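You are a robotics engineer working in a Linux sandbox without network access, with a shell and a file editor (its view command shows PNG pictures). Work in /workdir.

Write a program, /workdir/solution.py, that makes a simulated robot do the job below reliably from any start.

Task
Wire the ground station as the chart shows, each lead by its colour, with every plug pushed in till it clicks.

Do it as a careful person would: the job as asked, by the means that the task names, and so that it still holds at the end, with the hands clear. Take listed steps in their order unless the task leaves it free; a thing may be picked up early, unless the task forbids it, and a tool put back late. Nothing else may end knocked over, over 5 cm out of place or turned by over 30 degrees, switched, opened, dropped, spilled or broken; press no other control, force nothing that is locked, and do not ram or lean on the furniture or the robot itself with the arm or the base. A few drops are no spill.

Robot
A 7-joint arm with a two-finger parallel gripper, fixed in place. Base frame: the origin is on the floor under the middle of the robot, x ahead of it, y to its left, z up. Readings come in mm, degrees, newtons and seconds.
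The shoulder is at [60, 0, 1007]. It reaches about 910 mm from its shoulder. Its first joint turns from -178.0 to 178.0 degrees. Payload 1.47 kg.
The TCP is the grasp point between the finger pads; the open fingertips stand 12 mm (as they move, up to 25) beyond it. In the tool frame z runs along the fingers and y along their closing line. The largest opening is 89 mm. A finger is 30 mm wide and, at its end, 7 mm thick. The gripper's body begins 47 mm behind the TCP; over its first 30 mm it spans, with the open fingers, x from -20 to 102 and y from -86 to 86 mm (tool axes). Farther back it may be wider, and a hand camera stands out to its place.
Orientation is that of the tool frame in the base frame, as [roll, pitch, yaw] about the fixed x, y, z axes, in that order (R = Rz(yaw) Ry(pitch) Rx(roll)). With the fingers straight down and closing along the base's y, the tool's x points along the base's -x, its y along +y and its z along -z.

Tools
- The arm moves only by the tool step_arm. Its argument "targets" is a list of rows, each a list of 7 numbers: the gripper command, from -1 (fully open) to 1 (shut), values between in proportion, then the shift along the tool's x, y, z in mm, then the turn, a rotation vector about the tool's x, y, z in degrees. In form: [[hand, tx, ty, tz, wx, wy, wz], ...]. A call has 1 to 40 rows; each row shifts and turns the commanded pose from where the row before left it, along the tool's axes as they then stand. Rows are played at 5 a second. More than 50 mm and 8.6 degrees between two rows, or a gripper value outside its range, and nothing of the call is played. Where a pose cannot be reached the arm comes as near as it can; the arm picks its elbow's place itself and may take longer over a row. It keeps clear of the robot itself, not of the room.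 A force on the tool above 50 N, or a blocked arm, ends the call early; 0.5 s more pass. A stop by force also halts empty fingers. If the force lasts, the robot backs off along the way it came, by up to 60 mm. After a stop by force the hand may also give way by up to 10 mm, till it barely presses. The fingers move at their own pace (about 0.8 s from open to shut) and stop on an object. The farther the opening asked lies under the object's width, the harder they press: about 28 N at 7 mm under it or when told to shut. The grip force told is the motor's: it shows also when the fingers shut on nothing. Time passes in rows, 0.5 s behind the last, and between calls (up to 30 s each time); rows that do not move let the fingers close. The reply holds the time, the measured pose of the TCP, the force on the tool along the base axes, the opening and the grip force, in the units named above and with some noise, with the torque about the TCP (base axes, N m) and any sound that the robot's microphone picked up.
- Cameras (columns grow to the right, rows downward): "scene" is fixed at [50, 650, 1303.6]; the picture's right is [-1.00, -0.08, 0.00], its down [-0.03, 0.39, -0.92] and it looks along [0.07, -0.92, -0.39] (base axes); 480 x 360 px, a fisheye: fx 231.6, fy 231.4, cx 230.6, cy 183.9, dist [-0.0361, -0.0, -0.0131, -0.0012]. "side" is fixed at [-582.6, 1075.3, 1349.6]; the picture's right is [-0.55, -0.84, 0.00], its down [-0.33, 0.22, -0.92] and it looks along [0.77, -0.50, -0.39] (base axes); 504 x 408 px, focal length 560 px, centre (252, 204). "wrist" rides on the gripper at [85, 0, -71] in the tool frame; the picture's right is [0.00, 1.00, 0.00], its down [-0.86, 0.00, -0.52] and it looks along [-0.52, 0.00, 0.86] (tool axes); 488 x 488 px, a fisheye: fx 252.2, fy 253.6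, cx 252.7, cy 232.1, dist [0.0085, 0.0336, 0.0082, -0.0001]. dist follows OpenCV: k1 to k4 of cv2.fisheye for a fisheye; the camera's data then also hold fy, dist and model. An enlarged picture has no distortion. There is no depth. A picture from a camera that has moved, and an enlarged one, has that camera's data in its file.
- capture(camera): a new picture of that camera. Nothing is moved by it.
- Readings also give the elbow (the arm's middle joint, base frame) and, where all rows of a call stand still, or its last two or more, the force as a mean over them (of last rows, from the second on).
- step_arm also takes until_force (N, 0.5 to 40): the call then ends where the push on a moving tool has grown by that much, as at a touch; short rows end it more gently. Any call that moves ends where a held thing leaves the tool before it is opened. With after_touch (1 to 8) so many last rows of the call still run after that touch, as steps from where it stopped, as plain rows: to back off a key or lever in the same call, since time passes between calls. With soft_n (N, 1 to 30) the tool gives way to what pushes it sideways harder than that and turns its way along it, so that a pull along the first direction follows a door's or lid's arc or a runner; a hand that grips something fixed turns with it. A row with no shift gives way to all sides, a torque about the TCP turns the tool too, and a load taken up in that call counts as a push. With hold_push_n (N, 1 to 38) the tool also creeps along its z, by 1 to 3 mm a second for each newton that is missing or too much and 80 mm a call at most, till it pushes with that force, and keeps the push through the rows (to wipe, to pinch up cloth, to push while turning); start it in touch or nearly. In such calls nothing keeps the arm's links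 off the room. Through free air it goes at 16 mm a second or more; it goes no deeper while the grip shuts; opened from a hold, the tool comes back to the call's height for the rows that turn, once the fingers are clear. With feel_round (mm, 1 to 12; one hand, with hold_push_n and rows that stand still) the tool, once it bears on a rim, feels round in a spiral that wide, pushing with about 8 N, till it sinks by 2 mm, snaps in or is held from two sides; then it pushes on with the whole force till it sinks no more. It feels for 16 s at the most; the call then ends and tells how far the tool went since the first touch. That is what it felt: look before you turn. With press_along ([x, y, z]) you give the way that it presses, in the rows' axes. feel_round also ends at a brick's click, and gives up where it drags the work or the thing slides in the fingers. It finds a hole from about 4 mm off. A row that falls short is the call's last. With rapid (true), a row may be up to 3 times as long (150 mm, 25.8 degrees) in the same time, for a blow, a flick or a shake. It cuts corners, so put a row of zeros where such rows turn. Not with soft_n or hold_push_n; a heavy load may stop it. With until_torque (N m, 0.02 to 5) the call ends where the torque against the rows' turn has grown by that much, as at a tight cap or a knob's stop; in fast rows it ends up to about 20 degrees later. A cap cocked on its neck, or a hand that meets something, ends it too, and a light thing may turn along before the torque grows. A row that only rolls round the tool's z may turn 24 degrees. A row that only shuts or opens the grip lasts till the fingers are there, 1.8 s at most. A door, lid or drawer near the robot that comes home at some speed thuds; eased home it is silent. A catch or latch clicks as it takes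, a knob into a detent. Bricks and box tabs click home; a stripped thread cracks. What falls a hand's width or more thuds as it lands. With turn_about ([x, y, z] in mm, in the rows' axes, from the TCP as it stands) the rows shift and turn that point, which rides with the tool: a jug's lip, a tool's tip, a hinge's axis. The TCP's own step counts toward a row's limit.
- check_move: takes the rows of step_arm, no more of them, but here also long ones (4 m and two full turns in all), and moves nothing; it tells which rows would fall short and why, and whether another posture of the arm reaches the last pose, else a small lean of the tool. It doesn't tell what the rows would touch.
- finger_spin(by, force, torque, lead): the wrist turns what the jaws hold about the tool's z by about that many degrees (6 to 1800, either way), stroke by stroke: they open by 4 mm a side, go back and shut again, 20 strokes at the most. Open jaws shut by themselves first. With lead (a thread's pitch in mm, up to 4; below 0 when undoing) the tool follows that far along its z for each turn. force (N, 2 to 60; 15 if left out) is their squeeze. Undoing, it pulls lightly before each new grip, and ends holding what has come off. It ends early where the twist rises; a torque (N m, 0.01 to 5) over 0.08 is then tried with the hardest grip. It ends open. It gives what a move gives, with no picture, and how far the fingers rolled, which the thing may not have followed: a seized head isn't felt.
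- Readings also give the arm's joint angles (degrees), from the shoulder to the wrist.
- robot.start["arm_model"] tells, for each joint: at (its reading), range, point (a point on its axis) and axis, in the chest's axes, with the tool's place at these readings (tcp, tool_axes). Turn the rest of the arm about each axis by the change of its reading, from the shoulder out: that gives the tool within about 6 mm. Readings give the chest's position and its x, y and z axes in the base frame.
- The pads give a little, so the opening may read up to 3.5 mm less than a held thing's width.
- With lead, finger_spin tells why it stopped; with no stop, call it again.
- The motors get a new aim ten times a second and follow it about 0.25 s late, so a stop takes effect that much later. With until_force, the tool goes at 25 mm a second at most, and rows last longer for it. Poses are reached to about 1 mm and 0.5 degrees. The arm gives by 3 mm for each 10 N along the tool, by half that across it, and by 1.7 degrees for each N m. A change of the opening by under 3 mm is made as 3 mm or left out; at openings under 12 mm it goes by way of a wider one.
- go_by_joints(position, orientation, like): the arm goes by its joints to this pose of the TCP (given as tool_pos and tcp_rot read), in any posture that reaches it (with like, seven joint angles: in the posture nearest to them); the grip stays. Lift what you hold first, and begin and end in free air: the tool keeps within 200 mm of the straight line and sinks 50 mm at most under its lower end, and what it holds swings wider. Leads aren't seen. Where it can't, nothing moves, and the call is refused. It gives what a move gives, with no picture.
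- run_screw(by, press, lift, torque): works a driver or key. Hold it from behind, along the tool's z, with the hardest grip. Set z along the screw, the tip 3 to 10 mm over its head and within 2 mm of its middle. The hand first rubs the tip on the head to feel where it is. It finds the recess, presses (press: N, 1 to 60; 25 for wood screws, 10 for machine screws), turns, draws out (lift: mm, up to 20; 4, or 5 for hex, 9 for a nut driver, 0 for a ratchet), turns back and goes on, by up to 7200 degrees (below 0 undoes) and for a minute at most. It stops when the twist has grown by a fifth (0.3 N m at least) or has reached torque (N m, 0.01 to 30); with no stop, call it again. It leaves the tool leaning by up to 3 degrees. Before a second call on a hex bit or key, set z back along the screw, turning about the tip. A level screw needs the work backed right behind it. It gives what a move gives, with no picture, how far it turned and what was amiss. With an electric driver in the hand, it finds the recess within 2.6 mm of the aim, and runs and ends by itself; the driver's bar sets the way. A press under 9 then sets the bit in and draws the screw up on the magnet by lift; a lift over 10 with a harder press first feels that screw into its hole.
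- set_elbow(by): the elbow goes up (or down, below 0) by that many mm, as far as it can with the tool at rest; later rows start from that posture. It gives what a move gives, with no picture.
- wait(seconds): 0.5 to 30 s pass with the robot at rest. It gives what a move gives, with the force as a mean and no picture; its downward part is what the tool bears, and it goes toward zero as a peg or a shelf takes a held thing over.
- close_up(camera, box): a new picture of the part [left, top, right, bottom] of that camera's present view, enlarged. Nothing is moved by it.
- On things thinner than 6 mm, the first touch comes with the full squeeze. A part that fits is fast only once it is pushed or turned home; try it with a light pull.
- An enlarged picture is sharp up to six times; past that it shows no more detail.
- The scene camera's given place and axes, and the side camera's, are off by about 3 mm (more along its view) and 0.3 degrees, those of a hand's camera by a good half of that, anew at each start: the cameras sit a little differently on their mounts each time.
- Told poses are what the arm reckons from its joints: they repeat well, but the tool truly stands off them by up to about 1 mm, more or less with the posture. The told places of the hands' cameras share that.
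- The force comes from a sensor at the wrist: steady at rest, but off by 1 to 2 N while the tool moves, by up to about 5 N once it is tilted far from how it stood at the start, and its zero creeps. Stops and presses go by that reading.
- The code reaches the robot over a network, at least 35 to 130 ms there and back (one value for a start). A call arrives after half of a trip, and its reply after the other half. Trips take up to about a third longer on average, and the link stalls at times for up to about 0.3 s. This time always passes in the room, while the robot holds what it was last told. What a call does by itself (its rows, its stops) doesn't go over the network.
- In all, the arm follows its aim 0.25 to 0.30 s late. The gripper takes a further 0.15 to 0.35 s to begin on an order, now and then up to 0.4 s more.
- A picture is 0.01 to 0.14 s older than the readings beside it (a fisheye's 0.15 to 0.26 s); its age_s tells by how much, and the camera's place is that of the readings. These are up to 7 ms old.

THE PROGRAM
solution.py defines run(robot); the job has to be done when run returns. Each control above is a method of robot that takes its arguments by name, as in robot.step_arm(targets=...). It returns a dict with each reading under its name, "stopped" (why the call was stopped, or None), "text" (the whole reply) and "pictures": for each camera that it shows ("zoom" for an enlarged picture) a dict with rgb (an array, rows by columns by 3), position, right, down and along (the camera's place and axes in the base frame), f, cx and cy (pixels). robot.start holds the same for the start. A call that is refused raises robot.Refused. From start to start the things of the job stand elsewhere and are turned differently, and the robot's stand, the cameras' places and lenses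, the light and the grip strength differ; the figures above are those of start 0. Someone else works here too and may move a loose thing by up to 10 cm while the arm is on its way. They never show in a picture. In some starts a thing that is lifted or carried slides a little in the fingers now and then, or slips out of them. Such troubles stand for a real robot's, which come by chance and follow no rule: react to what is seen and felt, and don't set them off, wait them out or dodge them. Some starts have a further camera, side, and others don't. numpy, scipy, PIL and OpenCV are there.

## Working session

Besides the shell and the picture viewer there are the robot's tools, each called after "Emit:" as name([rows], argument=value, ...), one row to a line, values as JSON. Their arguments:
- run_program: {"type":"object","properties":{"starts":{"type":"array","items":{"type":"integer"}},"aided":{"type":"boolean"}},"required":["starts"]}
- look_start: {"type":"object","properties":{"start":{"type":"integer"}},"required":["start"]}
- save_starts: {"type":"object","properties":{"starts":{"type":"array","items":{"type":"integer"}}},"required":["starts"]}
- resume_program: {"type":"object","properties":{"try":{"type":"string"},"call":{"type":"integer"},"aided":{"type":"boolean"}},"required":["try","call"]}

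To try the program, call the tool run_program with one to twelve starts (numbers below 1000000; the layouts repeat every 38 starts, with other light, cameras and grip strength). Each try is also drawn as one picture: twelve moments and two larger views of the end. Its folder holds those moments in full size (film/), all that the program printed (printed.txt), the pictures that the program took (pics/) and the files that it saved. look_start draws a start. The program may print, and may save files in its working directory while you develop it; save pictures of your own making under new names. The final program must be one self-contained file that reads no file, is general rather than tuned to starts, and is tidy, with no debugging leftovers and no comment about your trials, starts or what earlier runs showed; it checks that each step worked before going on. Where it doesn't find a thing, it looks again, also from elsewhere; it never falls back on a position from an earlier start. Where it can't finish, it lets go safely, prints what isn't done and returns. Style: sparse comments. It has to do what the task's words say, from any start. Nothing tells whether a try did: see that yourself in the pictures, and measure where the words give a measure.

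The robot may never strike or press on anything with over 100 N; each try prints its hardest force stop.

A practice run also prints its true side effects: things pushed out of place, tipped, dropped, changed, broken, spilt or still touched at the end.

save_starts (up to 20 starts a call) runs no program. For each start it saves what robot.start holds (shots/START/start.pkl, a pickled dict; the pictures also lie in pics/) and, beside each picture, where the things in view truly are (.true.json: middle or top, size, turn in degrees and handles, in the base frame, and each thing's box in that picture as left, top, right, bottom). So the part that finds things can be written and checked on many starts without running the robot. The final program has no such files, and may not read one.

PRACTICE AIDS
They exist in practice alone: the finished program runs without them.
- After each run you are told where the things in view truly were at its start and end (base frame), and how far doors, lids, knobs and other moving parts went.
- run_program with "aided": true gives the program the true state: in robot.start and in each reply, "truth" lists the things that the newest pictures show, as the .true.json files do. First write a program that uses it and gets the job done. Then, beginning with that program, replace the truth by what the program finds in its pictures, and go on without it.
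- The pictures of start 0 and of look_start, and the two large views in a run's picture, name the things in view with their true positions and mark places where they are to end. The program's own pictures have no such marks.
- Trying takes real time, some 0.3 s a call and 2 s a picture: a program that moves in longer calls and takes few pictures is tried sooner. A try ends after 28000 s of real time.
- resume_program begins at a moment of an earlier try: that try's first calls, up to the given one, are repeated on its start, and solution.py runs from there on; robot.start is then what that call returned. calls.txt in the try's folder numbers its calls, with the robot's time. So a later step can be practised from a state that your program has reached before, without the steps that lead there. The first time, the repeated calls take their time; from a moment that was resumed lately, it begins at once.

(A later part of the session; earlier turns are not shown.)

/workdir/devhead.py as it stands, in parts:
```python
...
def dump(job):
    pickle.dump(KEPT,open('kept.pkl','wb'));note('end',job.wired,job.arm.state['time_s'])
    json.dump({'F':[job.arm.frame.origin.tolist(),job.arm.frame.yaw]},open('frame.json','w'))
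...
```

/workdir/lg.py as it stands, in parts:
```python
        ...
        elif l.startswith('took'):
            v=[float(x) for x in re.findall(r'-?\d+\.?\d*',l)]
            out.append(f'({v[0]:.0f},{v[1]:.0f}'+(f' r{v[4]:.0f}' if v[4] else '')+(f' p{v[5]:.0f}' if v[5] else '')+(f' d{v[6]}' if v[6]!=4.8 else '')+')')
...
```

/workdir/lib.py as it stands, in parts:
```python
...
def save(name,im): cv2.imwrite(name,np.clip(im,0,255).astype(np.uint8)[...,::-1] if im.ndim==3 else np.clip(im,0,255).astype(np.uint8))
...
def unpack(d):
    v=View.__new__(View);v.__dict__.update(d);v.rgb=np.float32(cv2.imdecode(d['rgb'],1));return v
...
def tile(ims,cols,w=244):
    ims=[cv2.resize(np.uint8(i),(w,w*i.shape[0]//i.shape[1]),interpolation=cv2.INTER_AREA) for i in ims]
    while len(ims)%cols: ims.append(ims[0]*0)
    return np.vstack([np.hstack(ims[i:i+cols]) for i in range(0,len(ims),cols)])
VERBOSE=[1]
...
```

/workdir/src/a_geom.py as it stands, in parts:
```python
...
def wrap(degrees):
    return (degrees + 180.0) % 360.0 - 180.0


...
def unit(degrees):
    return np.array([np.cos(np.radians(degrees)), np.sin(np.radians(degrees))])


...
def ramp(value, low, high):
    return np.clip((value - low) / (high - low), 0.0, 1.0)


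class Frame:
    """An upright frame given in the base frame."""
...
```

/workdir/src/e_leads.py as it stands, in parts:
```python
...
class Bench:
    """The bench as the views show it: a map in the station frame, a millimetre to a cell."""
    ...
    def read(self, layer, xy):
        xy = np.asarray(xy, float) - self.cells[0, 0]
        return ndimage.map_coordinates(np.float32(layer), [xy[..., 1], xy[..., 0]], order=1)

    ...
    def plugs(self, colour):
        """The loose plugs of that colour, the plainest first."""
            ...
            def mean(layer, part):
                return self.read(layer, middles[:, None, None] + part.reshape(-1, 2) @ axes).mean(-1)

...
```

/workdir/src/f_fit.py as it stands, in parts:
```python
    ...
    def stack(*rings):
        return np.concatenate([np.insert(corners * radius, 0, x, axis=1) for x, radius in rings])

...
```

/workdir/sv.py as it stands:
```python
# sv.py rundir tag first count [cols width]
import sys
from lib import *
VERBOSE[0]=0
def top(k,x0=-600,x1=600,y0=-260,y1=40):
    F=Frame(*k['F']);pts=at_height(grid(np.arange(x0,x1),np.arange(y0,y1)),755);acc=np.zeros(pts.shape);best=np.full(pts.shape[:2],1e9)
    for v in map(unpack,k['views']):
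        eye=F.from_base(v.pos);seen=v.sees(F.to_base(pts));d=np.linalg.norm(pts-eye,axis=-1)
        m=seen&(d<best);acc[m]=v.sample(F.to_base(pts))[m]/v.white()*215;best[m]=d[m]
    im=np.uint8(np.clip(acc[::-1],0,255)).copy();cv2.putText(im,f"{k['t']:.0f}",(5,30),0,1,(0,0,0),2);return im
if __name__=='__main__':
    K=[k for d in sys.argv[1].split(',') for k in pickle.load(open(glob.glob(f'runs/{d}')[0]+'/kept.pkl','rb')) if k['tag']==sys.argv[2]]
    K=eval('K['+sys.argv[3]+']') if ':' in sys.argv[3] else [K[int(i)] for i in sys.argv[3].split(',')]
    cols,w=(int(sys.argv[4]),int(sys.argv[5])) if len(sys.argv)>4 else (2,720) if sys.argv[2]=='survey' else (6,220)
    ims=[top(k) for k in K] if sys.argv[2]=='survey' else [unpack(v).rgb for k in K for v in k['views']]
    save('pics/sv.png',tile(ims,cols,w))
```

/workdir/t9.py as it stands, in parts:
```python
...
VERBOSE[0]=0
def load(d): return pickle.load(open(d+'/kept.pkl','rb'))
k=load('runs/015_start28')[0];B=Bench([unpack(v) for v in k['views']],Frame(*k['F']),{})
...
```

View /workdir/start0/pics/000_wrist.png

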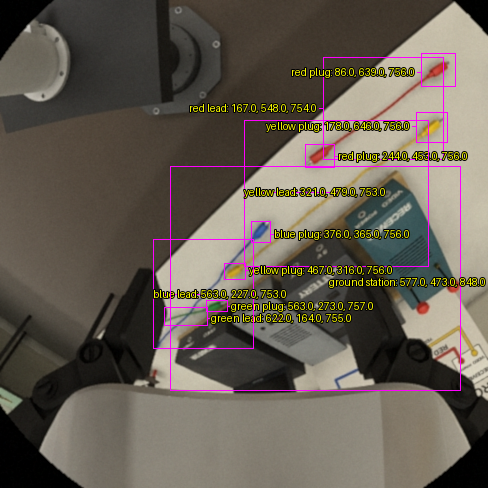

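```bash
cd /workdir && python3 lg.py 015; ls runs | tr '\n' ' '; ls shots | wc -l; cat lay.py; nproc
```

```text
015_start21 | R2@34 (-181,-115 d1.5) snap15 | R1@99 (-285,-145) snap10 | G5@154 (58,-52 r-8 d3.7) snap11 | G6@214 shift:plug (216,-78 d1.5) | G6@253 (209,-119) snap12 | B3@315 (37,-141) snap9 | B7@371 (302,-62 r8 d3.7) snap9 | Y4@425 shift:10 (37,-86 d1.5) | Y4@458 (117,-77) snap13 | Y0@517 (-290,-96) snap13 end 8 580.5
015_start28 | G5@34 shift:plug (242,-52 r-22 d-0.4) | G5@76 (216,-112) felt[0.3,-7.2,0.2] snap9 | G6@141 shift:plug (224,-80 d1.5) | G6@178 (213,-118) snap14 | R2@237 (-111,-119) snap13 | R1@304 (-289,-114) snap15 | B3@362 shift:61 (197,-75 d1.5) | B3@400 shift:46 (159,-136 d1.5) | B3@433 shift:plug (-53,-64 r8 d-0.9) | B3@473 shift:13 (-2,-106 d1.5) | B3@506 (-109,-85) snap7 | B7@564 (304,-142) snap5 !!no loose plug is in sight !!no loose plug is in sight !!no loose plug is in sight !!no loose plug is in sight !!no loose plug is in sight !!no loose plug is in sight !!no loose plug is in sight !!no loose plug is in sight !!no loose plug is in sight !!no loose plug is in sight !!no loose plug is in sight !!no loose plug is in sight !!no loose plug is in sight !!no loose plug is in sight !!no loose plug is in sight !!no loose plug is in sight !!no loose plug is in sight !!no loose plug is in sight end 6 838.3
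015_start38 | R2@37 (-226,-109) snap9 | R1@95 (-288,-109) snap11 | G5@151 shift:34 (318,-59 d1.5) | G5@188 shift:7 (302,-66 d1.5) | G5@224 (250,-91 r-8 p-8 d1.6) snap8 | G6@285 (214,-136) snap6 | B3@338 (-62,-77) snap10 | B7@397 shift:13 (224,-73 d1.5) | B7@429 (298,-91) snap14 | Y4@487 (27,-52 r8 d3.7) felt[0.6,-5.4,1.4] snap14 | Y0@561 (-343,-23) snap12 end 8 624.2
015_start43 | G5@36 shift:plug (78,-37 r-22 d-0.4) | G5@75 (65,-78) snap7 | G6@133 !!there is no getting at the green lead | G6@154 !!there is no getting at the green lead | G6@175 (212,-104 d1.5) !!SLIP | G6@210 shift:plug (211,-101 d1.5) | G6@246 (220,-86) snap15 | R2@307 (-243,-72) snap9 | R1@361 (-289,-111) snap5 | Y4@418 shift:plug (-88,-56 r22 d-0.4) | Y4@460 (-68,-79) snap10 | Y0@522 (-334,-34 r-15 d1.7) snap8 | B3@584 shift:7 (-103,-111 d1.5) | B3@619 shift:10 (-54,-84 d1.5) | B3@660 (-109,-102) snap7 | B7@723 (315,-117) snap9 end 8 791.6
015_start55 | R2@33 (-230,-74 d1.5) snap8 | R1@89 (-296,-85 d5.6) felt[0.2,-4.7,4.9] snap19 | G5@165 shift:plug (58,-37 r15 d1.7) | G5@207 (60,-126) snap14 | G6@270 (212,-120) snap10 | Y4@324 (29,-88) snap10 | Y0@379 (-338,-93) snap15 | B3@436 shift:plug (-93,-38 r-28 d-2.2) !!the fingers shut on 0 mm instead of the blue lead | B3@468 shift:plug (-93,-32 r-28 d-2.2) !!the fingers shut on 0 mm instead of the blue lead | B3@499 shift:85 (341,-23 p-8 d4.0) | B3@536 shift:46 (190,-92 d1.5) | B3@574 shift:40 (244,-130 d1.5) THUD !!the arm stopped on its way (out of reach) !!the arm stopped on its way (out of reach) !!the arm stopped on its way (out of reach) !!the arm stopped on its way (out of reach) !!the arm stopped on its way (out of reach) !!the arm stopped on its way (out of reach) !!the arm stopped on its way (out of reach) !!the arm stopped on its way (out of reach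) !!the arm stopped on its way (out of reach) !!the arm stopped on its way (out of reach) !!the arm stopped on its way (out of reach) !!the arm stopped on its way (out of reach) !!the arm stopped on its way (out of reach) !!the arm stopped on its way (out of reach) !!the arm stopped on its way (out of reach) !!the arm stopped on its way (out of reach) !!the arm stopped on its way (out of reach) !!the arm stopped on its way (out of reach) end 6 621.6
015_start56 | R2@34 (-304,-137) !!SLIP | R2@68 (-300,-138) snap10 | R1@126 (-288,-98 d1.5) snap8 | G5@178 shift:plug (141,-57 r-22 d-0.4) | G5@217 (135,-118) snap8 | G6@277 shift:13 (148,-107 d1.5) | G6@313 (175,-139) snap14 | B3@374 (-36,-123) snap15 | B7@440 (305,-80) snap6 | Y4@494 shift:16 (-49,-69 d1.5) !!the arm stopped on its way (stopped in row 6: the force on the | Y4@535 shift:7 (-8,-57 p-8 d-0.6) | Y4@568 (35,-80 p-8 d4.0) snap14 | Y0@627 (-342,-92) snap9 end 8 689.7
003_start0 004_start0 005_start0 006_start0 007_start0 007_start10 007_start11 007_start17 007_start18 007_start19 007_start20 007_start28 007_start29 007_start36 007_start5 007_start7 008_start0 008_start29 008_start37 009_start27 009_start29 009_start37 009_start75 010_start37 011_start29 012_start16 012_start27 012_start37 013_start38 013_start41 013_start43 013_start48 013_start55 013_start56 013_start62 013_start74 014_start37 014_start43 015_start21 015_start28 015_start38 015_start43 015_start55 015_start56 38
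import pickle,json,glob
exec(open('src/a_geom.py').read())
def truth(s):
    T={}
    for f in glob.glob(f'shots/{s}/pics/*.true.json'):
        for t in json.load(open(f))['things']:
            T[(t['name'],tuple(t['centre']))]=t
    return list(T.values())
def frame_of(T):
    st=[t for t in T if t['name']=='ground station'][0]
    return Frame([*(np.array(st['centre'][:2])-140*unit(st['yaw']+90)),0],st['yaw'])
if __name__=='__main__':
    out={}
    for s in range(38):
        T=truth(s)
        try: F=frame_of(T)
        except IndexError: print(s,'none');continue
        out[s]=(F.origin.tolist(),F.yaw)
        line=f'{s:2d} R{np.round(F.from_base(SHOULDER)[:2]).astype(int)}'
        for c in ('red','yellow','green','blue'):
            P=sorted([(*F.from_base(t['centre']),wrap(t['yaw']+90-F.yaw)) for t in T if t['name']==c+' plug'])
            line+=' '+c[0].upper()+''.join(f'({p[0]:.0f},{p[1]:.0f}{"^" if p[2]>757.5 else ""})' for p in P)
        print(line)
    json.dump(out,open('frames.json','w'))
2
```

```bash
cd /workdir && python3 sv.py 015_start55 survey 0:12 2 720 && cat runs/015_start55/printed.txt | cut -c1-200 | head -30
```

```text
the fingers shut on 0 mm instead of the blue lead
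the fingers shut on 0 mm instead of the blue lead
the arm stopped on its way (out of reach)
the arm stopped on its way (out of reach)
the arm stopped on its way (out of reach)
the arm stopped on its way (out of reach)
the arm stopped on its way (out of reach)
the arm stopped on its way (out of reach)
the arm stopped on its way (out of reach)
the arm stopped on its way (out of reach)
the arm stopped on its way (out of reach)
the arm stopped on its way (out of reach)
the arm stopped on its way (out of reach)
the arm stopped on its way (out of reach)
the arm stopped on its way (out of reach)
the arm stopped on its way (out of reach)
the arm stopped on its way (out of reach)
the arm stopped on its way (out of reach)
the arm stopped on its way (out of reach)
the arm stopped on its way (out of reach)
Not done: no plug has clicked into sockets [4, 8]
```

View /workdir/pics/sv.png

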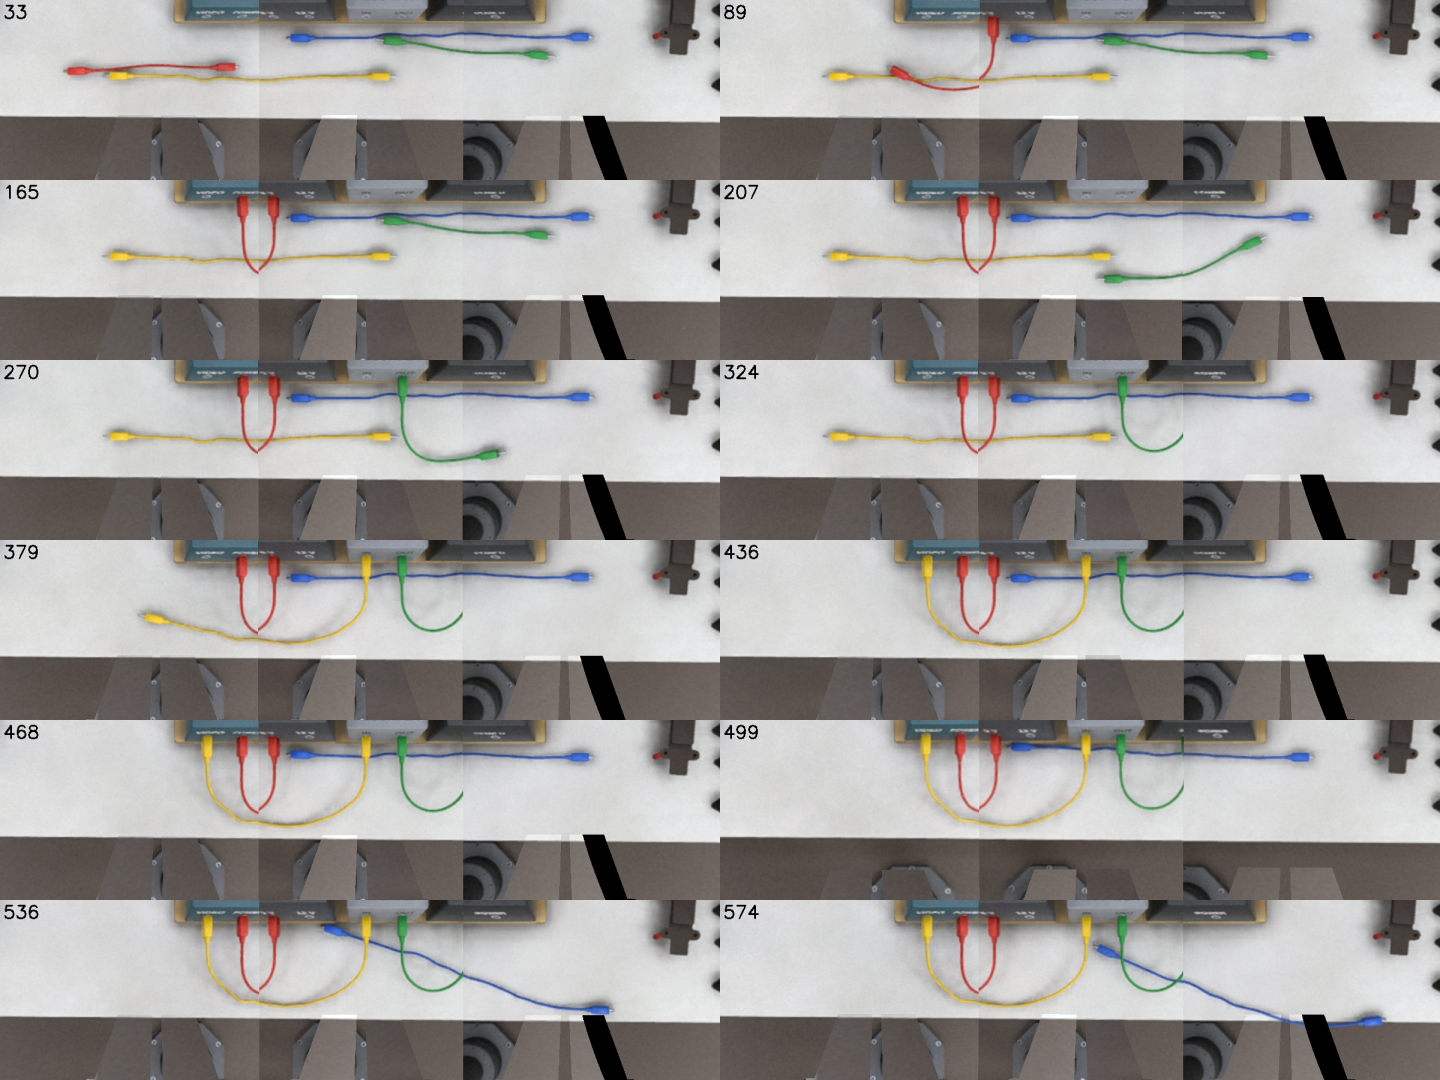

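```bash
cd /workdir && python3 lay.py
```

```text
 0 R[ -31 -560] R(-465,-90)(-221,-110) Y(-404,-20)(33,-49) G(132,-11)(374,-63) B(-66,-78)
1 none
2 none
3 none
4 none
5 none
6 none
 7 R[-211 -421] R(-472,-29)(-239,-102) Y(-389,-40)(48,-77) G(182,-77)(430,-58) B(46,-34)(509,5)
8 none
9 none
10 none
11 none
12 none
13 none
14 none
15 R[-160 -458] R(-492,-129)(-247,-117) Y(-474,2)(-40,-57) G(59,-29)(306,-56) B(-100,-115)(344,-11)
16 R[ -75 -480] R(-432,-108)(-188,-91) Y(-446,-7)(-11,-61) G(108,-38)(351,-74) B(-87,-86)(377,-114)
17 none
18 none
19 none
20 none
21 R[ -98 -591] R(-416,-171)(-179,-113) Y(-335,-101)(104,-84) G(49,-50)(298,-43) B(29,-144)(476,-14)
22 none
23 none
24 none
25 none
26 none
27 R[ -44 -432] R(-401,-176)(-164,-114) Y(-398,-56)(41,-72) G(187,-72)(426,-2) B(-45,-116)(419,-87)
28 R[-127 -431] R(-350,-94)(-107,-120) Y(-288,-30)(147,-93) G(231,-47)(457,56) B(-136,-39)(325,-97)
29 R[-137 -394] R(-395,-82)(-151,-93) Y(-415,-22)(23,-59) G(136,-58)(384,-73) B(-79,-124)(385,-154)
30 none
31 none
32 none
33 none
34 none
35 none
36 none
37 R[-142 -446] R(-473,-74)(-231,-110) Y(-456,-25)(-21,-89) G(123,-74)(372,-100) B(-138,-102)(325,-149)
```

```bash
cd /workdir && grep -h -A3 "^shift" runs/013*/log.txt runs/014*/log.txt | grep -E "^(shift|took)" | head -40; ls runs/013_start38 runs/015_start38; grep -n "" runs/015_start38/log.txt | sed -n 40,75p | cut -c1-170
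```

```text
shift green None 19.2 [78.5, -27.3, 756.5] [65.5, -75.6]
took green [77.8, -37.8, 780.0, 175.8, -22.0, 0.0] -0.4 14.0 [0.0, -0.2, 0.3]
shift green 25 20.1 [82.5, -99.6, 752.0] [21.8, -64.6]
shift green 29 15.1 [73.8, -80.4, 752.0] [30.5, -55.4]
took green [73.8, -80.4, 775.5, -71.0, 0.0, 0.0] 1.5 2.4 [0.0, -1.2, 0.2]
shift green 21 9.6 [100.0, -103.9, 752.0] [17.7, -56.4]
took green [100.0, -103.9, 775.5, -48.5, 0.0, 0.0] 1.5 2.4 [0.0, -0.3, 0.2]
shift green 13 -31.7 [23.6, -106.8, 752.0] [-1.4, -63.5]
took green [23.6, -106.8, 775.5, -57.5, 0.0, 0.0] 1.5 2.0 [-0.1, 0.1, 0.1]
shift green 5 20.6 [8.2, -120.6, 752.0] [116.4, -58.1]
took green [8.2, -120.6, 775.5, -87.5, 0.0, 0.0] 1.5 2.4 [-0.0, 0.1, 0.1]
shift green 25 -67.5 [149.0, -54.6, 752.0] [154.2, -74.0]
shift yellow None 22.2 [-85.5, -46.4, 756.5] [-85.5, -81.4]
took yellow [-87.2, -56.8, 780.0, 350.5, 22.0, 0.0] -0.4 13.6 [-0.2, -0.1, -0.3]
shift green 25 20.1 [91.8, -56.0, 756.5] [56.8, -56.0]
shift green 49 -21.1 [96.7, -56.0, 756.5] [163.8, -123.2]
shift green 37 23.0 [94.8, -84.0, 756.5] [70.1, -108.8]
took green [95.9, -86.8, 777.3, 112.5, 0.0, -8.0] 4.0 14.0 [-0.4, 0.0, 0.8]
shift green 17 -35.3 [117.9, -56.3, 752.0] [185.0, -123.4]
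shift yellow None 18.3 [-328.0, -18.5, 756.5] [-378.0, -18.5]
took yellow [-332.4, -20.2, 779.4, 332.1, 8.0, -8.0] 1.6 13.2 [-0.2, 0.2, 0.3]
shift green 21 -64.2 [70.1, -102.6, 756.5] [161.9, -127.1]
took green [70.1, -102.6, 780.0, 110.5, 0.0, 0.0] 1.5 13.6 [-0.4, 0.3, 0.4]
shift green 21 -6.0 [141.1, -94.1, 752.0] [73.5, -112.3]
took green [141.1, -94.1, 775.5, -115.0, 0.0, 0.0] 1.5 3.2 [-0.2, 0.3, 0.2]
shift green None -6.8 [66.9, -100.2, 756.5] [86.9, -100.2]
took green [64.6, -102.5, 776.7, 48.5, 0.0, 0.0] 4.8 15.3 [-0.4, 0.3, 0.3]
shift blue 25 5.7 [30.2, -162.8, 752.0] [54.8, -71.1]
took blue [30.2, -162.8, 775.5, -179.0, 0.0, 0.0] 1.5 0.0 [-0.2, 0.1, 0.2]
shift blue 37 7.7 [90.8, -165.7, 752.0] [153.3, -57.5]
took blue [90.8, -165.7, 775.5, -178.5, 0.0, 0.0] 1.5 0.0 [-0.5, 0.1, 0.0]
shift blue 73 0.6 [225.3, -76.5, 752.0] [255.6, -59.0]
took blue [225.3, -76.5, 775.5, -101.0, 0.0, 0.0] 1.5 2.4 [1.4, 0.9, 2.2]
runs/013_start38:
calls.txt
data.pkl
film
film.png
log.txt
pics
printed.txt
solution.py

runs/015_start38:
calls.txt
film
film.png
frame.json
kept.pkl
log.txt
pics
printed.txt
solution.py
40:  plug green 0.97 [135.0, -11.0] 164.0 245 [387.1, -63.3]
41:  plug blue 0.99 [395.0, -14.0] 8.0 470 [-84.5, -80.0]
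42:  plug blue 0.99 [-69.0, -78.0] -172.0 470 [410.5, -12.5]
43:  option red 1 -6.0 [True, 0, 0, 4.8]
44:  option yellow 4 1.1 [False, 8, 0, -0.9]
45:  option green 5 -2.3 None
46:  option blue 3 0.2 [True, 0, 0, 4.8]
47:step red 1 95.2 [14.3, 10.6, -15.7, 112.8, 24.7, 45.6, -61.7]
48:rings [[0, 0.1], [1, 0.1]] [-0.6, 0.4, 0.0, -0.0]
49:fit red [-292.2, -107.4, 757.3, 162.3, -0.0] 0.07 2
50:took red [-287.9, -108.8, 776.7, 162.3, 0.0, 0.0] 4.8 13.5 [0.0, -0.0, 0.3]
51:carried 13.5 [-0.3, -0.1, -0.2]
52: push -15 [0.8, -15.3, 0.3] [0.2, -0.0, 0.0] 
53: push -13 [0.1, -13.0, 0.4] [0.2, -0.0, -0.1] 
54: push -11 [0.6, -11.2, -0.2] [0.1, -0.4, -0.1] 
55: push -9 [0.3, -9.7, -0.0] [0.1, -2.2, -0.4] 
56: push -7 [0.5, -8.4, -0.0] [0.1, -4.2, -1.3] 
57: push -5 [0.6, -7.0, 0.1] [0.5, -5.4, -0.6] 
58: push -3 [0.6, -5.9, -0.0] [1.0, -8.0, 0.3] 
59: push -1 [0.8, -5.2, -0.2] [1.1, -10.2, 1.2] 
60: push 1 [0.7, -3.7, -0.2] [0.3, -9.7, -0.5] 
61:   ! 137.1 None ['heard: snap']  [-213.5, -21.1, 810.0, 90.1, -0.2, -0.4] 13.2
62: push 3 [0.5, -1.9, -0.2] [0.1, -11.4, 0.2] heard: snap
63:  plug yellow 0.99 [31.5, -47.0] -4.0 435 [-416.4, -16.7]
64:  plug yellow 0.97 [-405.0, -17.0] 176.0 440 [47.0, -51.1]
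65:  plug yellow 0.86 [-695.0, -33.5] -94.0 60 [-699.2, 41.2]
66:  plug green 0.99 [373.0, -62.0] -4.0 245 [121.6, -11.1]
67:  plug green 0.96 [136.0, -11.0] 164.0 240 [383.2, -62.7]
68:  plug blue 0.98 [394.5, -14.0] 8.0 465 [-80.0, -79.4]
69:  plug blue 0.98 [-69.5, -78.0] -172.0 470 [409.9, -11.7]
70:  option yellow 4 1.1 [False, 8, 0, -0.9]
71:  option green 5 -2.3 None
72:  option blue 3 0.2 [True, 0, 0, 4.8]
73:step green 5 150.7 [15.3, 10.4, -16.5, 113.2, 24.6, 45.1, -61.5]
74:shift green 34 -18.0 [318.3, -58.7, 752.0] [426.6, -121.2]
75:took green [318.3, -58.7, 775.5, 178.5, 0.0, 0.0] 1.5 3.2 [0.1, -0.1, 0.2]
```

```bash
cd /workdir && cat > m1.py <<'EOF'
# dataset of shifts
from lib import *
import re
VERBOSE[0]=0
D=[]
for d in sorted(glob.glob('runs/01[45]*')):
    K=[k for k in pickle.load(open(d+'/kept.pkl','rb')) if k['tag']=='survey']
    L=open(d+'/log.txt').read().splitlines()
    cur=None;ev=[]
    for l in L:
        w=l.split()
        if l.startswith('step'): cur=dict(colour=w[1],t=float(w[3]));ev.append(cur)
        elif l.startswith('shift'):
            v=[float(x) for x in re.findall(r'-?\d+\.?\d*',l.split('[',1)[1])];cur.update(index=w[2],point=v[:3],place=v[3:])
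        elif l.startswith('took'): cur['pose']=[float(x) for x in re.findall(r'-?\d+\.?\d*',l)][:6]
        elif l.startswith('TROUBLE') and cur: cur['bad']=1
    for e in ev:
        if 'place' in e and 'pose' in e and 'bad' not in e:
            i=[abs(k['t']-e['t'])<0.3 for k in K].index(True)
            if i+1>=len(K): continue
            B=[Bench([unpack(v) for v in k['views']],Frame(*k['F']),k['wired']) for k in K[i:i+2]]
            P=[b.plugs(e['colour']) for b in B]
            e.update(run=d,before=[tuple(p) for p in P[0]],after=[tuple(p) for p in P[1]],anchored=e['colour'] in K[i]['wired'].values())
            D.append(e);print(d[5:],e['colour'],e['index'],e['point'],e['place'],e['anchored'],[len(p) for p in P])
pickle.dump(D,open('shifts.pkl','wb'))
EOF
python3 m1.py
```

```text
014_start43 green None [78.5, -27.3, 756.5] [65.5, -75.6] False [2, 2]
014_start43 green 21 [100.0, -103.9, 752.0] [17.7, -56.4] True [1, 0]
014_start43 green 13 [23.6, -106.8, 752.0] [-1.4, -63.5] True [0, 0]
014_start43 green 5 [8.2, -120.6, 752.0] [116.4, -58.1] True [0, 2]
014_start43 yellow None [-85.5, -46.4, 756.5] [-85.5, -81.4] False [2, 2]
014_start43 green 37 [94.8, -84.0, 756.5] [70.1, -108.8] True [0, 0]
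014_start43 yellow None [-328.0, -18.5, 756.5] [-378.0, -18.5] True [1, 1]
014_start43 green 21 [70.1, -102.6, 756.5] [161.9, -127.1] True [0, 0]
014_start43 green 21 [141.1, -94.1, 752.0] [73.5, -112.3] True [0, 1]
014_start43 green None [66.9, -100.2, 756.5] [86.9, -100.2] True [1, 1]
015_start21 green None [213.7, -77.9, 756.5] [204.6, -111.7] True [1, 1]
015_start21 yellow 10 [36.7, -86.5, 752.0] [56.0, -81.4] False [2, 2]
015_start28 green None [235.6, -43.2, 756.5] [217.5, -110.8] False [2, 2]
015_start28 green None [222.0, -79.5, 756.5] [212.9, -113.3] True [1, 1]
015_start28 blue 61 [197.1, -75.4, 752.0] [244.6, -157.7] False [2, 2]
015_start28 blue 46 [159.0, -136.0, 752.0] [173.1, -150.1] False [2, 2]
015_start28 blue None [-53.5, -59.5, 756.5] [-78.5, -102.8] False [2, 2]
015_start28 blue 13 [-2.0, -105.6, 752.0] [-32.4, -88.1] False [2, 2]
015_start38 green 34 [318.3, -58.7, 752.0] [426.6, -121.2] False [2, 2]
015_start38 green 7 [302.0, -66.2, 752.0] [289.1, -114.5] False [2, 2]
015_start38 blue 13 [224.4, -72.6, 752.0] [224.4, -122.6] True [1, 1]
015_start43 green None [78.0, -27.3, 756.5] [65.0, -75.6] False [2, 2]
015_start43 green None [211.3, -99.5, 756.5] [221.3, -82.2] True [1, 1]
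015_start43 yellow None [-85.9, -46.2, 756.5] [-68.4, -76.5] False [2, 2]
015_start43 blue 7 [-103.0, -111.0, 752.0] [-59.7, -86.0] False [2, 2]
015_start43 blue 10 [-53.5, -84.2, 752.0] [-48.4, -103.5] False [2, 2]
015_start55 green None [60.5, -29.5, 756.5] [60.5, -124.5] False [2, 2]
015_start55 blue 85 [343.5, -23.1, 756.5] [375.9, -143.8] False [2, 2]
015_start55 blue 46 [189.5, -92.3, 752.0] [271.8, -139.8] False [2, 2]
015_start56 green None [138.4, -46.2, 756.5] [138.4, -116.2] False [2, 2]
015_start56 green 13 [148.4, -107.4, 752.0] [98.9, -156.9] True [1, 1]
015_start56 yellow 7 [-5.3, -55.0, 752.0] [-5.3, -105.0] False [2, 2]
```

```bash
cd /workdir && cat > m2.py <<'EOF'
from lib import *
def line_of(p,step=15.0):
    pts=np.vstack([p[0]+14.5*unit(p[1]),p[2]])
    s=np.concatenate([[0],np.cumsum(np.linalg.norm(np.diff(pts,axis=0),axis=1))])
    t=np.linspace(0,s[-1],int(round(s[-1]/step))+1)
    return np.stack([np.interp(t,s,pts[:,i]) for i in (0,1)],1)
def trail(chain,weights,stiff,point,moves,turns,P):
    # chain[0] is the held point
    links=np.diff(chain[:,0]+1j*chain[:,1]);n=len(links)
    links=np.tile(links,(len(moves),1));S=P['S']
    step=(moves[:,0]+1j*moves[:,1])[:,None]/S;tw=np.radians(turns)/S
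    diff=np.eye(n)-np.eye(n,k=-1);later=np.maximum.outer(np.arange(n),np.arange(n))
    for _ in range(S):
        w=np.tile(weights,(len(moves),1));c=np.tile(stiff,(len(moves),1))
        for it in range(P['it']):
            W=np.cumsum(w[:,::-1],1)[:,::-1]
            A=(links[:,:,None]*links.conj()[:,None,:]).real*W[:,later]+diff.T@(c[:,:,None]*diff)
            b=-W*(1j*links*step.conj()).real;b[:,0]+=c[:,0]*tw
            sw=np.linalg.solve(A,b[...,None])[...,0]
            slide=np.abs(step+np.cumsum(1j*links*sw,1));size=np.abs(step)+20*np.abs(tw)[:,None]
            w=weights/(slide/size+P['eps'])
            if P['pl']:
                bend=sw@diff.T;bend[:,0]-=tw
                c=stiff/(np.abs(bend)*100/size+P['pl'])*(1+P['pl'])
        links=links*np.exp(1j*sw)
    z=chain[0,0]+1j*chain[0,1]+step*S+np.cumsum(links,1)
    return np.stack([z.real,z.imag],-1)
def predict(line,point,moves,turns,anchored,P):
    n=len(line);i=np.linalg.norm(line-point,axis=1).argmin()
    w=np.ones(n);w[:3]=P['plug'];w[-3:]=1e3 if anchored else P['plug']
    if anchored: w[-9:-3]=0.01
    s=np.abs(np.arange(n)-i)*15.0
    w=w*np.where(w>100,1,0.01+ramp(s,P['lift']*0.5,P['lift']*1.5))
    c=np.full(n,P['c']);c[:3]*=30;c[-3:]*=30;c[max(i-1,0):i+2]*=30
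    out=[]
    for idx in (np.arange(i,-1,-1),np.arange(i,n)):
        out.append(trail(line[idx],w[idx[1:]],c[idx[:-1]],point,moves,turns,P) if len(idx)>1 else np.zeros((len(moves),0,2)))
    return np.concatenate([out[0][:,::-1],(line[i]+moves)[:,None],out[1]],1)
def cases(f='shifts.pkl'):
    C=[]
    for e in pickle.load(open(f,'rb')):
        if not e['before'] or not e['after']: continue
        pt=np.array(e['point'][:2])
        ls=[line_of(p) for p in e['before']];line=max(ls,key=len)
        if np.linalg.norm(line-pt,axis=1).min()>12: continue
        turn_=e.get('turn',-np.clip(wrap(2*e['pose'][3])/2,-40,40) if e['index']=='None' else 0.0)
        after=max([line_of(p) for p in e['after']],key=len)
        if abs(len(after)-len(line))>3: continue
        if not e['anchored'] and (after[0,0]<after[-1,0])!=(line[0,0]<line[-1,0]): after=after[::-1]
        C.append((line,pt,np.array(e['place'])-pt,turn_,e['anchored'],after,e))
    return C
def err(C,P):
    E=[]
    for line,pt,mv,tn,anc,after,e in C:
        q=predict(line,pt,mv[None],np.array([tn]),anc,P)[0]
        E.append([np.linalg.norm(q[1]-after[1]),np.linalg.norm(q[-2]-after[-2]) if not anc else 0,np.mean([np.linalg.norm(after-p,axis=1).min() for p in q])])
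    return np.array(E)
if __name__=='__main__':
    C=cases();print(len(C))
    import itertools
    R=[]
    for c,plug,lift,it,pl in itertools.product([1e4,3e4,1e5,3e5,1e6,3e6],[1,3,8],[1,60,120],[1,3],[0]):
        P=dict(c=c,plug=plug,lift=lift,it=it,eps=0.1,pl=pl,S=6);E=err(C,P);R.append((E[:,:2].mean(),E.max(),E[:,2].mean(),P))
    R.sort(key=lambda r:r[0])
    for r in R[:8]+[r for r in R if r[3]['it']==1][:3]: print(np.round(r[:3],1),r[3])
    P=R[0][3];ims=[]
    for line,pt,mv,tn,anc,after,e in C:
        im=np.full((220,700,3),255,np.uint8);q=predict(line,pt,mv[None],np.array([tn]),anc,P)[0];x0=line[:,0].mean()-350
        f=lambda p:np.int32((np.atleast_2d(p)-[x0,10])*[1,-1])
        for l,col in((line,(180,180,180)),(after,(0,160,0)),(q,(255,0,0))): cv2.polylines(im,[f(l)],False,col,2)
        cv2.arrowedLine(im,tuple(f(pt)[0].tolist()),tuple(f(pt+mv)[0].tolist()),(0,0,0),1);cv2.rectangle(im,(0,0),(699,219),(0,0,0));ims.append(im)
    save('pics/sv.png',tile(ims,4,400))
EOF
time python3 m2.py
```

```text
26
[ 4.5 26.7  5.7] {'c': 1000000.0, 'plug': 8, 'lift': 120, 'it': 1, 'eps': 0.1, 'pl': 0, 'S': 6}
[ 4.6 26.7  5.8] {'c': 1000000.0, 'plug': 8, 'lift': 60, 'it': 1, 'eps': 0.1, 'pl': 0, 'S': 6}
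[ 4.6 26.7  5.8] {'c': 1000000.0, 'plug': 8, 'lift': 1, 'it': 1, 'eps': 0.1, 'pl': 0, 'S': 6}
[ 4.8 26.7  6.1] {'c': 1000000.0, 'plug': 8, 'lift': 120, 'it': 3, 'eps': 0.1, 'pl': 0, 'S': 6}
[ 4.8 28.2  5.8] {'c': 1000000.0, 'plug': 3, 'lift': 1, 'it': 1, 'eps': 0.1, 'pl': 0, 'S': 6}
[ 4.8 28.4  5.8] {'c': 1000000.0, 'plug': 3, 'lift': 60, 'it': 1, 'eps': 0.1, 'pl': 0, 'S': 6}
[ 4.9 28.8  6.1] {'c': 1000000.0, 'plug': 3, 'lift': 60, 'it': 3, 'eps': 0.1, 'pl': 0, 'S': 6}
[ 4.9 28.6  6.1] {'c': 1000000.0, 'plug': 3, 'lift': 1, 'it': 3, 'eps': 0.1, 'pl': 0, 'S': 6}
[ 4.5 26.7  5.7] {'c': 1000000.0, 'plug': 8, 'lift': 120, 'it': 1, 'eps': 0.1, 'pl': 0, 'S': 6}
[ 4.6 26.7  5.8] {'c': 1000000.0, 'plug': 8, 'lift': 60, 'it': 1, 'eps': 0.1, 'pl': 0, 'S': 6}
[ 4.6 26.7  5.8] {'c': 1000000.0, 'plug': 8, 'lift': 1, 'it': 1, 'eps': 0.1, 'pl': 0, 'S': 6}
real	0m6.586s
user	0m6.664s
sys	0m0.104s
```

View /workdir/pics/sv.png

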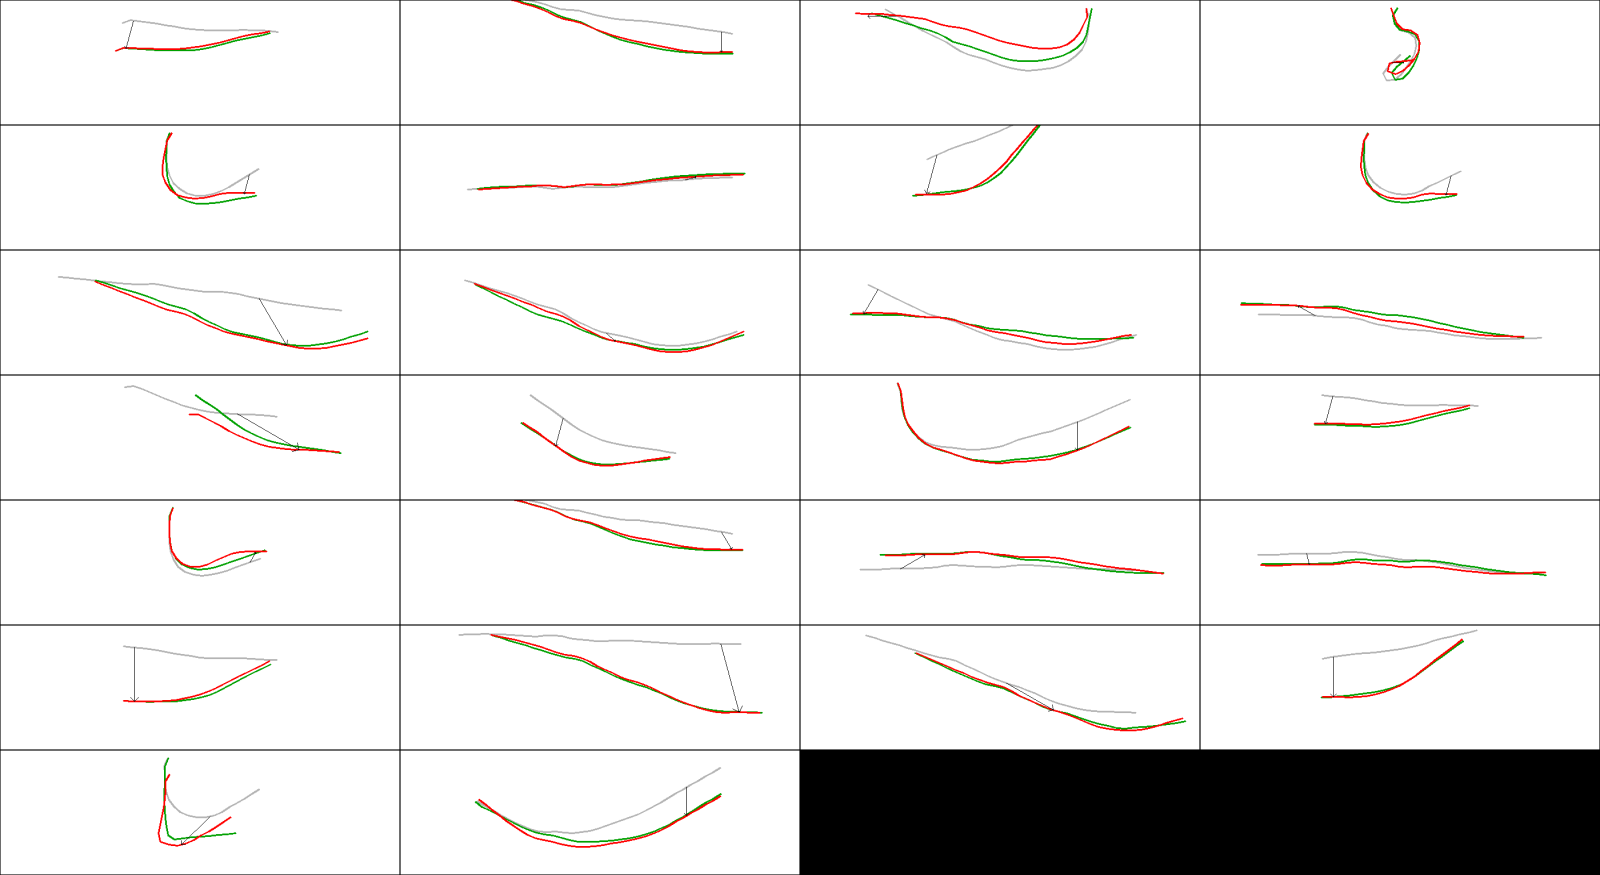

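```bash
cd /workdir && grep -E "^(step|frame|   !)" runs/015_start55/log.txt | grep -v snap | cut -c1-330 | head -24; grep -c go_by_joints runs/015_start55/calls.txt; grep -B1 go_by_joints runs/015_start55/calls.txt | cut -c1-150 | head -12
```

```text
frame [547.9, 314.2, -0.1] -44.47 shoulder [-128.0, -566.0, 1007.1]
step red 2 32.6 [3.7, 24.9, -12.4, 92.3, 26.2, 53.6, -66.4]
step red 1 89.4 [-6.8, 24.3, 0.5, 93.0, 19.8, 51.7, -62.6]
   ! 135.2 stopped in row 10: it sank and bears again, or is held from two sides; the commanded pose  []  [-213.9, -23.5, 814.3, 89.9, -0.2, 0.7] 12.8
step green 5 165.1 [-6.7, 24.4, 0.3, 92.8, 20.0, 52.1, -62.6]
   ! 190.9 stopped in row 7: the force on the tool changed by as much as was asked; the commanded pos []  [59.5, -124.7, 780.2, -0.4, -0.1, 0.1] 13.7
step green 5 207.2 [93.4, -7.4, -18.5, 134.5, -20.2, 36.6, 43.8]
step green 6 269.8 [56.6, -7.5, 17.9, 134.9, -12.6, 35.4, 38.2]
step yellow 4 323.5 [92.0, -7.3, -17.1, 134.3, -19.8, 36.8, 43.4]
step yellow 0 379.0 [93.4, -7.5, -18.5, 134.6, -20.4, 36.4, 44.1]
step blue 3 436.1 [-7.1, 24.3, 0.9, 93.1, 19.6, 51.6, -62.5]
   ! 453.2 stopped in row 2: the force on the tool passed its limit at 50 N (the readings are from af []  [-93.5, -37.4, 783.6, 180.8, -28.5, -0.2] 0.0
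step blue 3 468.0 [-0.3, 24.9, -7.3, 92.3, 23.7, 52.8, -65.0]
step blue 3 498.7 [-2.3, 17.1, -8.8, 93.7, 22.4, 59.4, -65.6]
step blue 3 536.4 [92.6, -7.5, -17.9, 134.7, -20.0, 36.2, 43.6]
step blue 3 574.4 [92.8, -7.4, -17.8, 134.6, -20.5, 36.6, 44.3]
   ! 599.9 None ['heard: thud, thud']  [312.2, -150.4, 885.0, 156.1, 0.2, 0.0] 20.3
   ! 607.9 None [] ["out of reach, approached as far as the arm can: row 7 (row 7: the arm would meet the robot's body; short by 27.0 mm and 0.0 degrees)", [175.2, 34.0, -116.1, 141.0, 40.2, 40.9, -13.3]] [-238.4, -135.8, 944.0, 90.1, -0.1, -20.1] 20.3
   ! 608.7 None [] ["out of reach, approached as far as the arm can: row 1 (row 1: the arm would meet the robot's body; short by 34.0 mm and 0.0 degrees)", [175.2, 33.9, -116.2, 141.1, 40.3, 40.9, -13.5]] [-237.8, -135.9, 943.9, 90.1, -0.1, -20.1] 20.3
   ! 609.5 None [] ["out of reach, approached as far as the arm can: row 1 (row 1: the arm would meet the robot's body; short by 31.0 mm and 0.0 degrees)", [175.2, 33.9, -116.2, 141.1, 40.3, 40.9, -13.5]] [-237.9, -135.9, 944.0, 90.1, -0.1, -20.1] 20.3
   ! 610.3 None [] ["out of reach, approached as far as the arm can: row 1 (row 1: the arm would meet the robot's body; short by 34.0 mm and 0.0 degrees)", [175.2, 33.9, -116.2, 141.1, 40.3, 40.9, -13.5]] [-237.9, -135.9, 943.9, 90.1, -0.1, -20.1] 20.3
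   ! 611.1 None [] ["out of reach, approached as far as the arm can: row 1 (row 1: the arm would meet the robot's body; short by 34.0 mm and 0.0 degrees)", [175.2, 33.9, -116.2, 141.1, 40.3, 40.9, -13.5]] [-237.9, -135.9, 943.9, 90.1, -0.1, -20.1] 20.3
   ! 611.9 None [] ["out of reach, approached as far as the arm can: row 1 (row 1: the arm would meet the robot's body; short by 31.0 mm and 0.0 degrees)", [175.2, 33.9, -116.2, 141.1, 40.3, 40.9, -13.5]] [-237.9, -135.9, 944.0, 90.1, -0.1, -20.1] 20.3
   ! 612.7 None [] ["out of reach, approached as far as the arm can: row 1 (row 1: the arm would meet the robot's body; short by 34.0 mm and 0.0 degrees)", [175.2, 33.9, -116.2, 141.1, 40.3, 40.9, -13.5]] [-237.9, -135.9, 943.9, 90.1, -0.1, -20.1] 20.3
9
1 0.1 s capture
2 4.5 s go_by_joints
--
50 88.1 s capture
51 89.4 s go_by_joints
--
87 163.7 s capture
88 165.1 s go_by_joints
--
108 204.9 s capture
109 207.2 s go_by_joints
--
```

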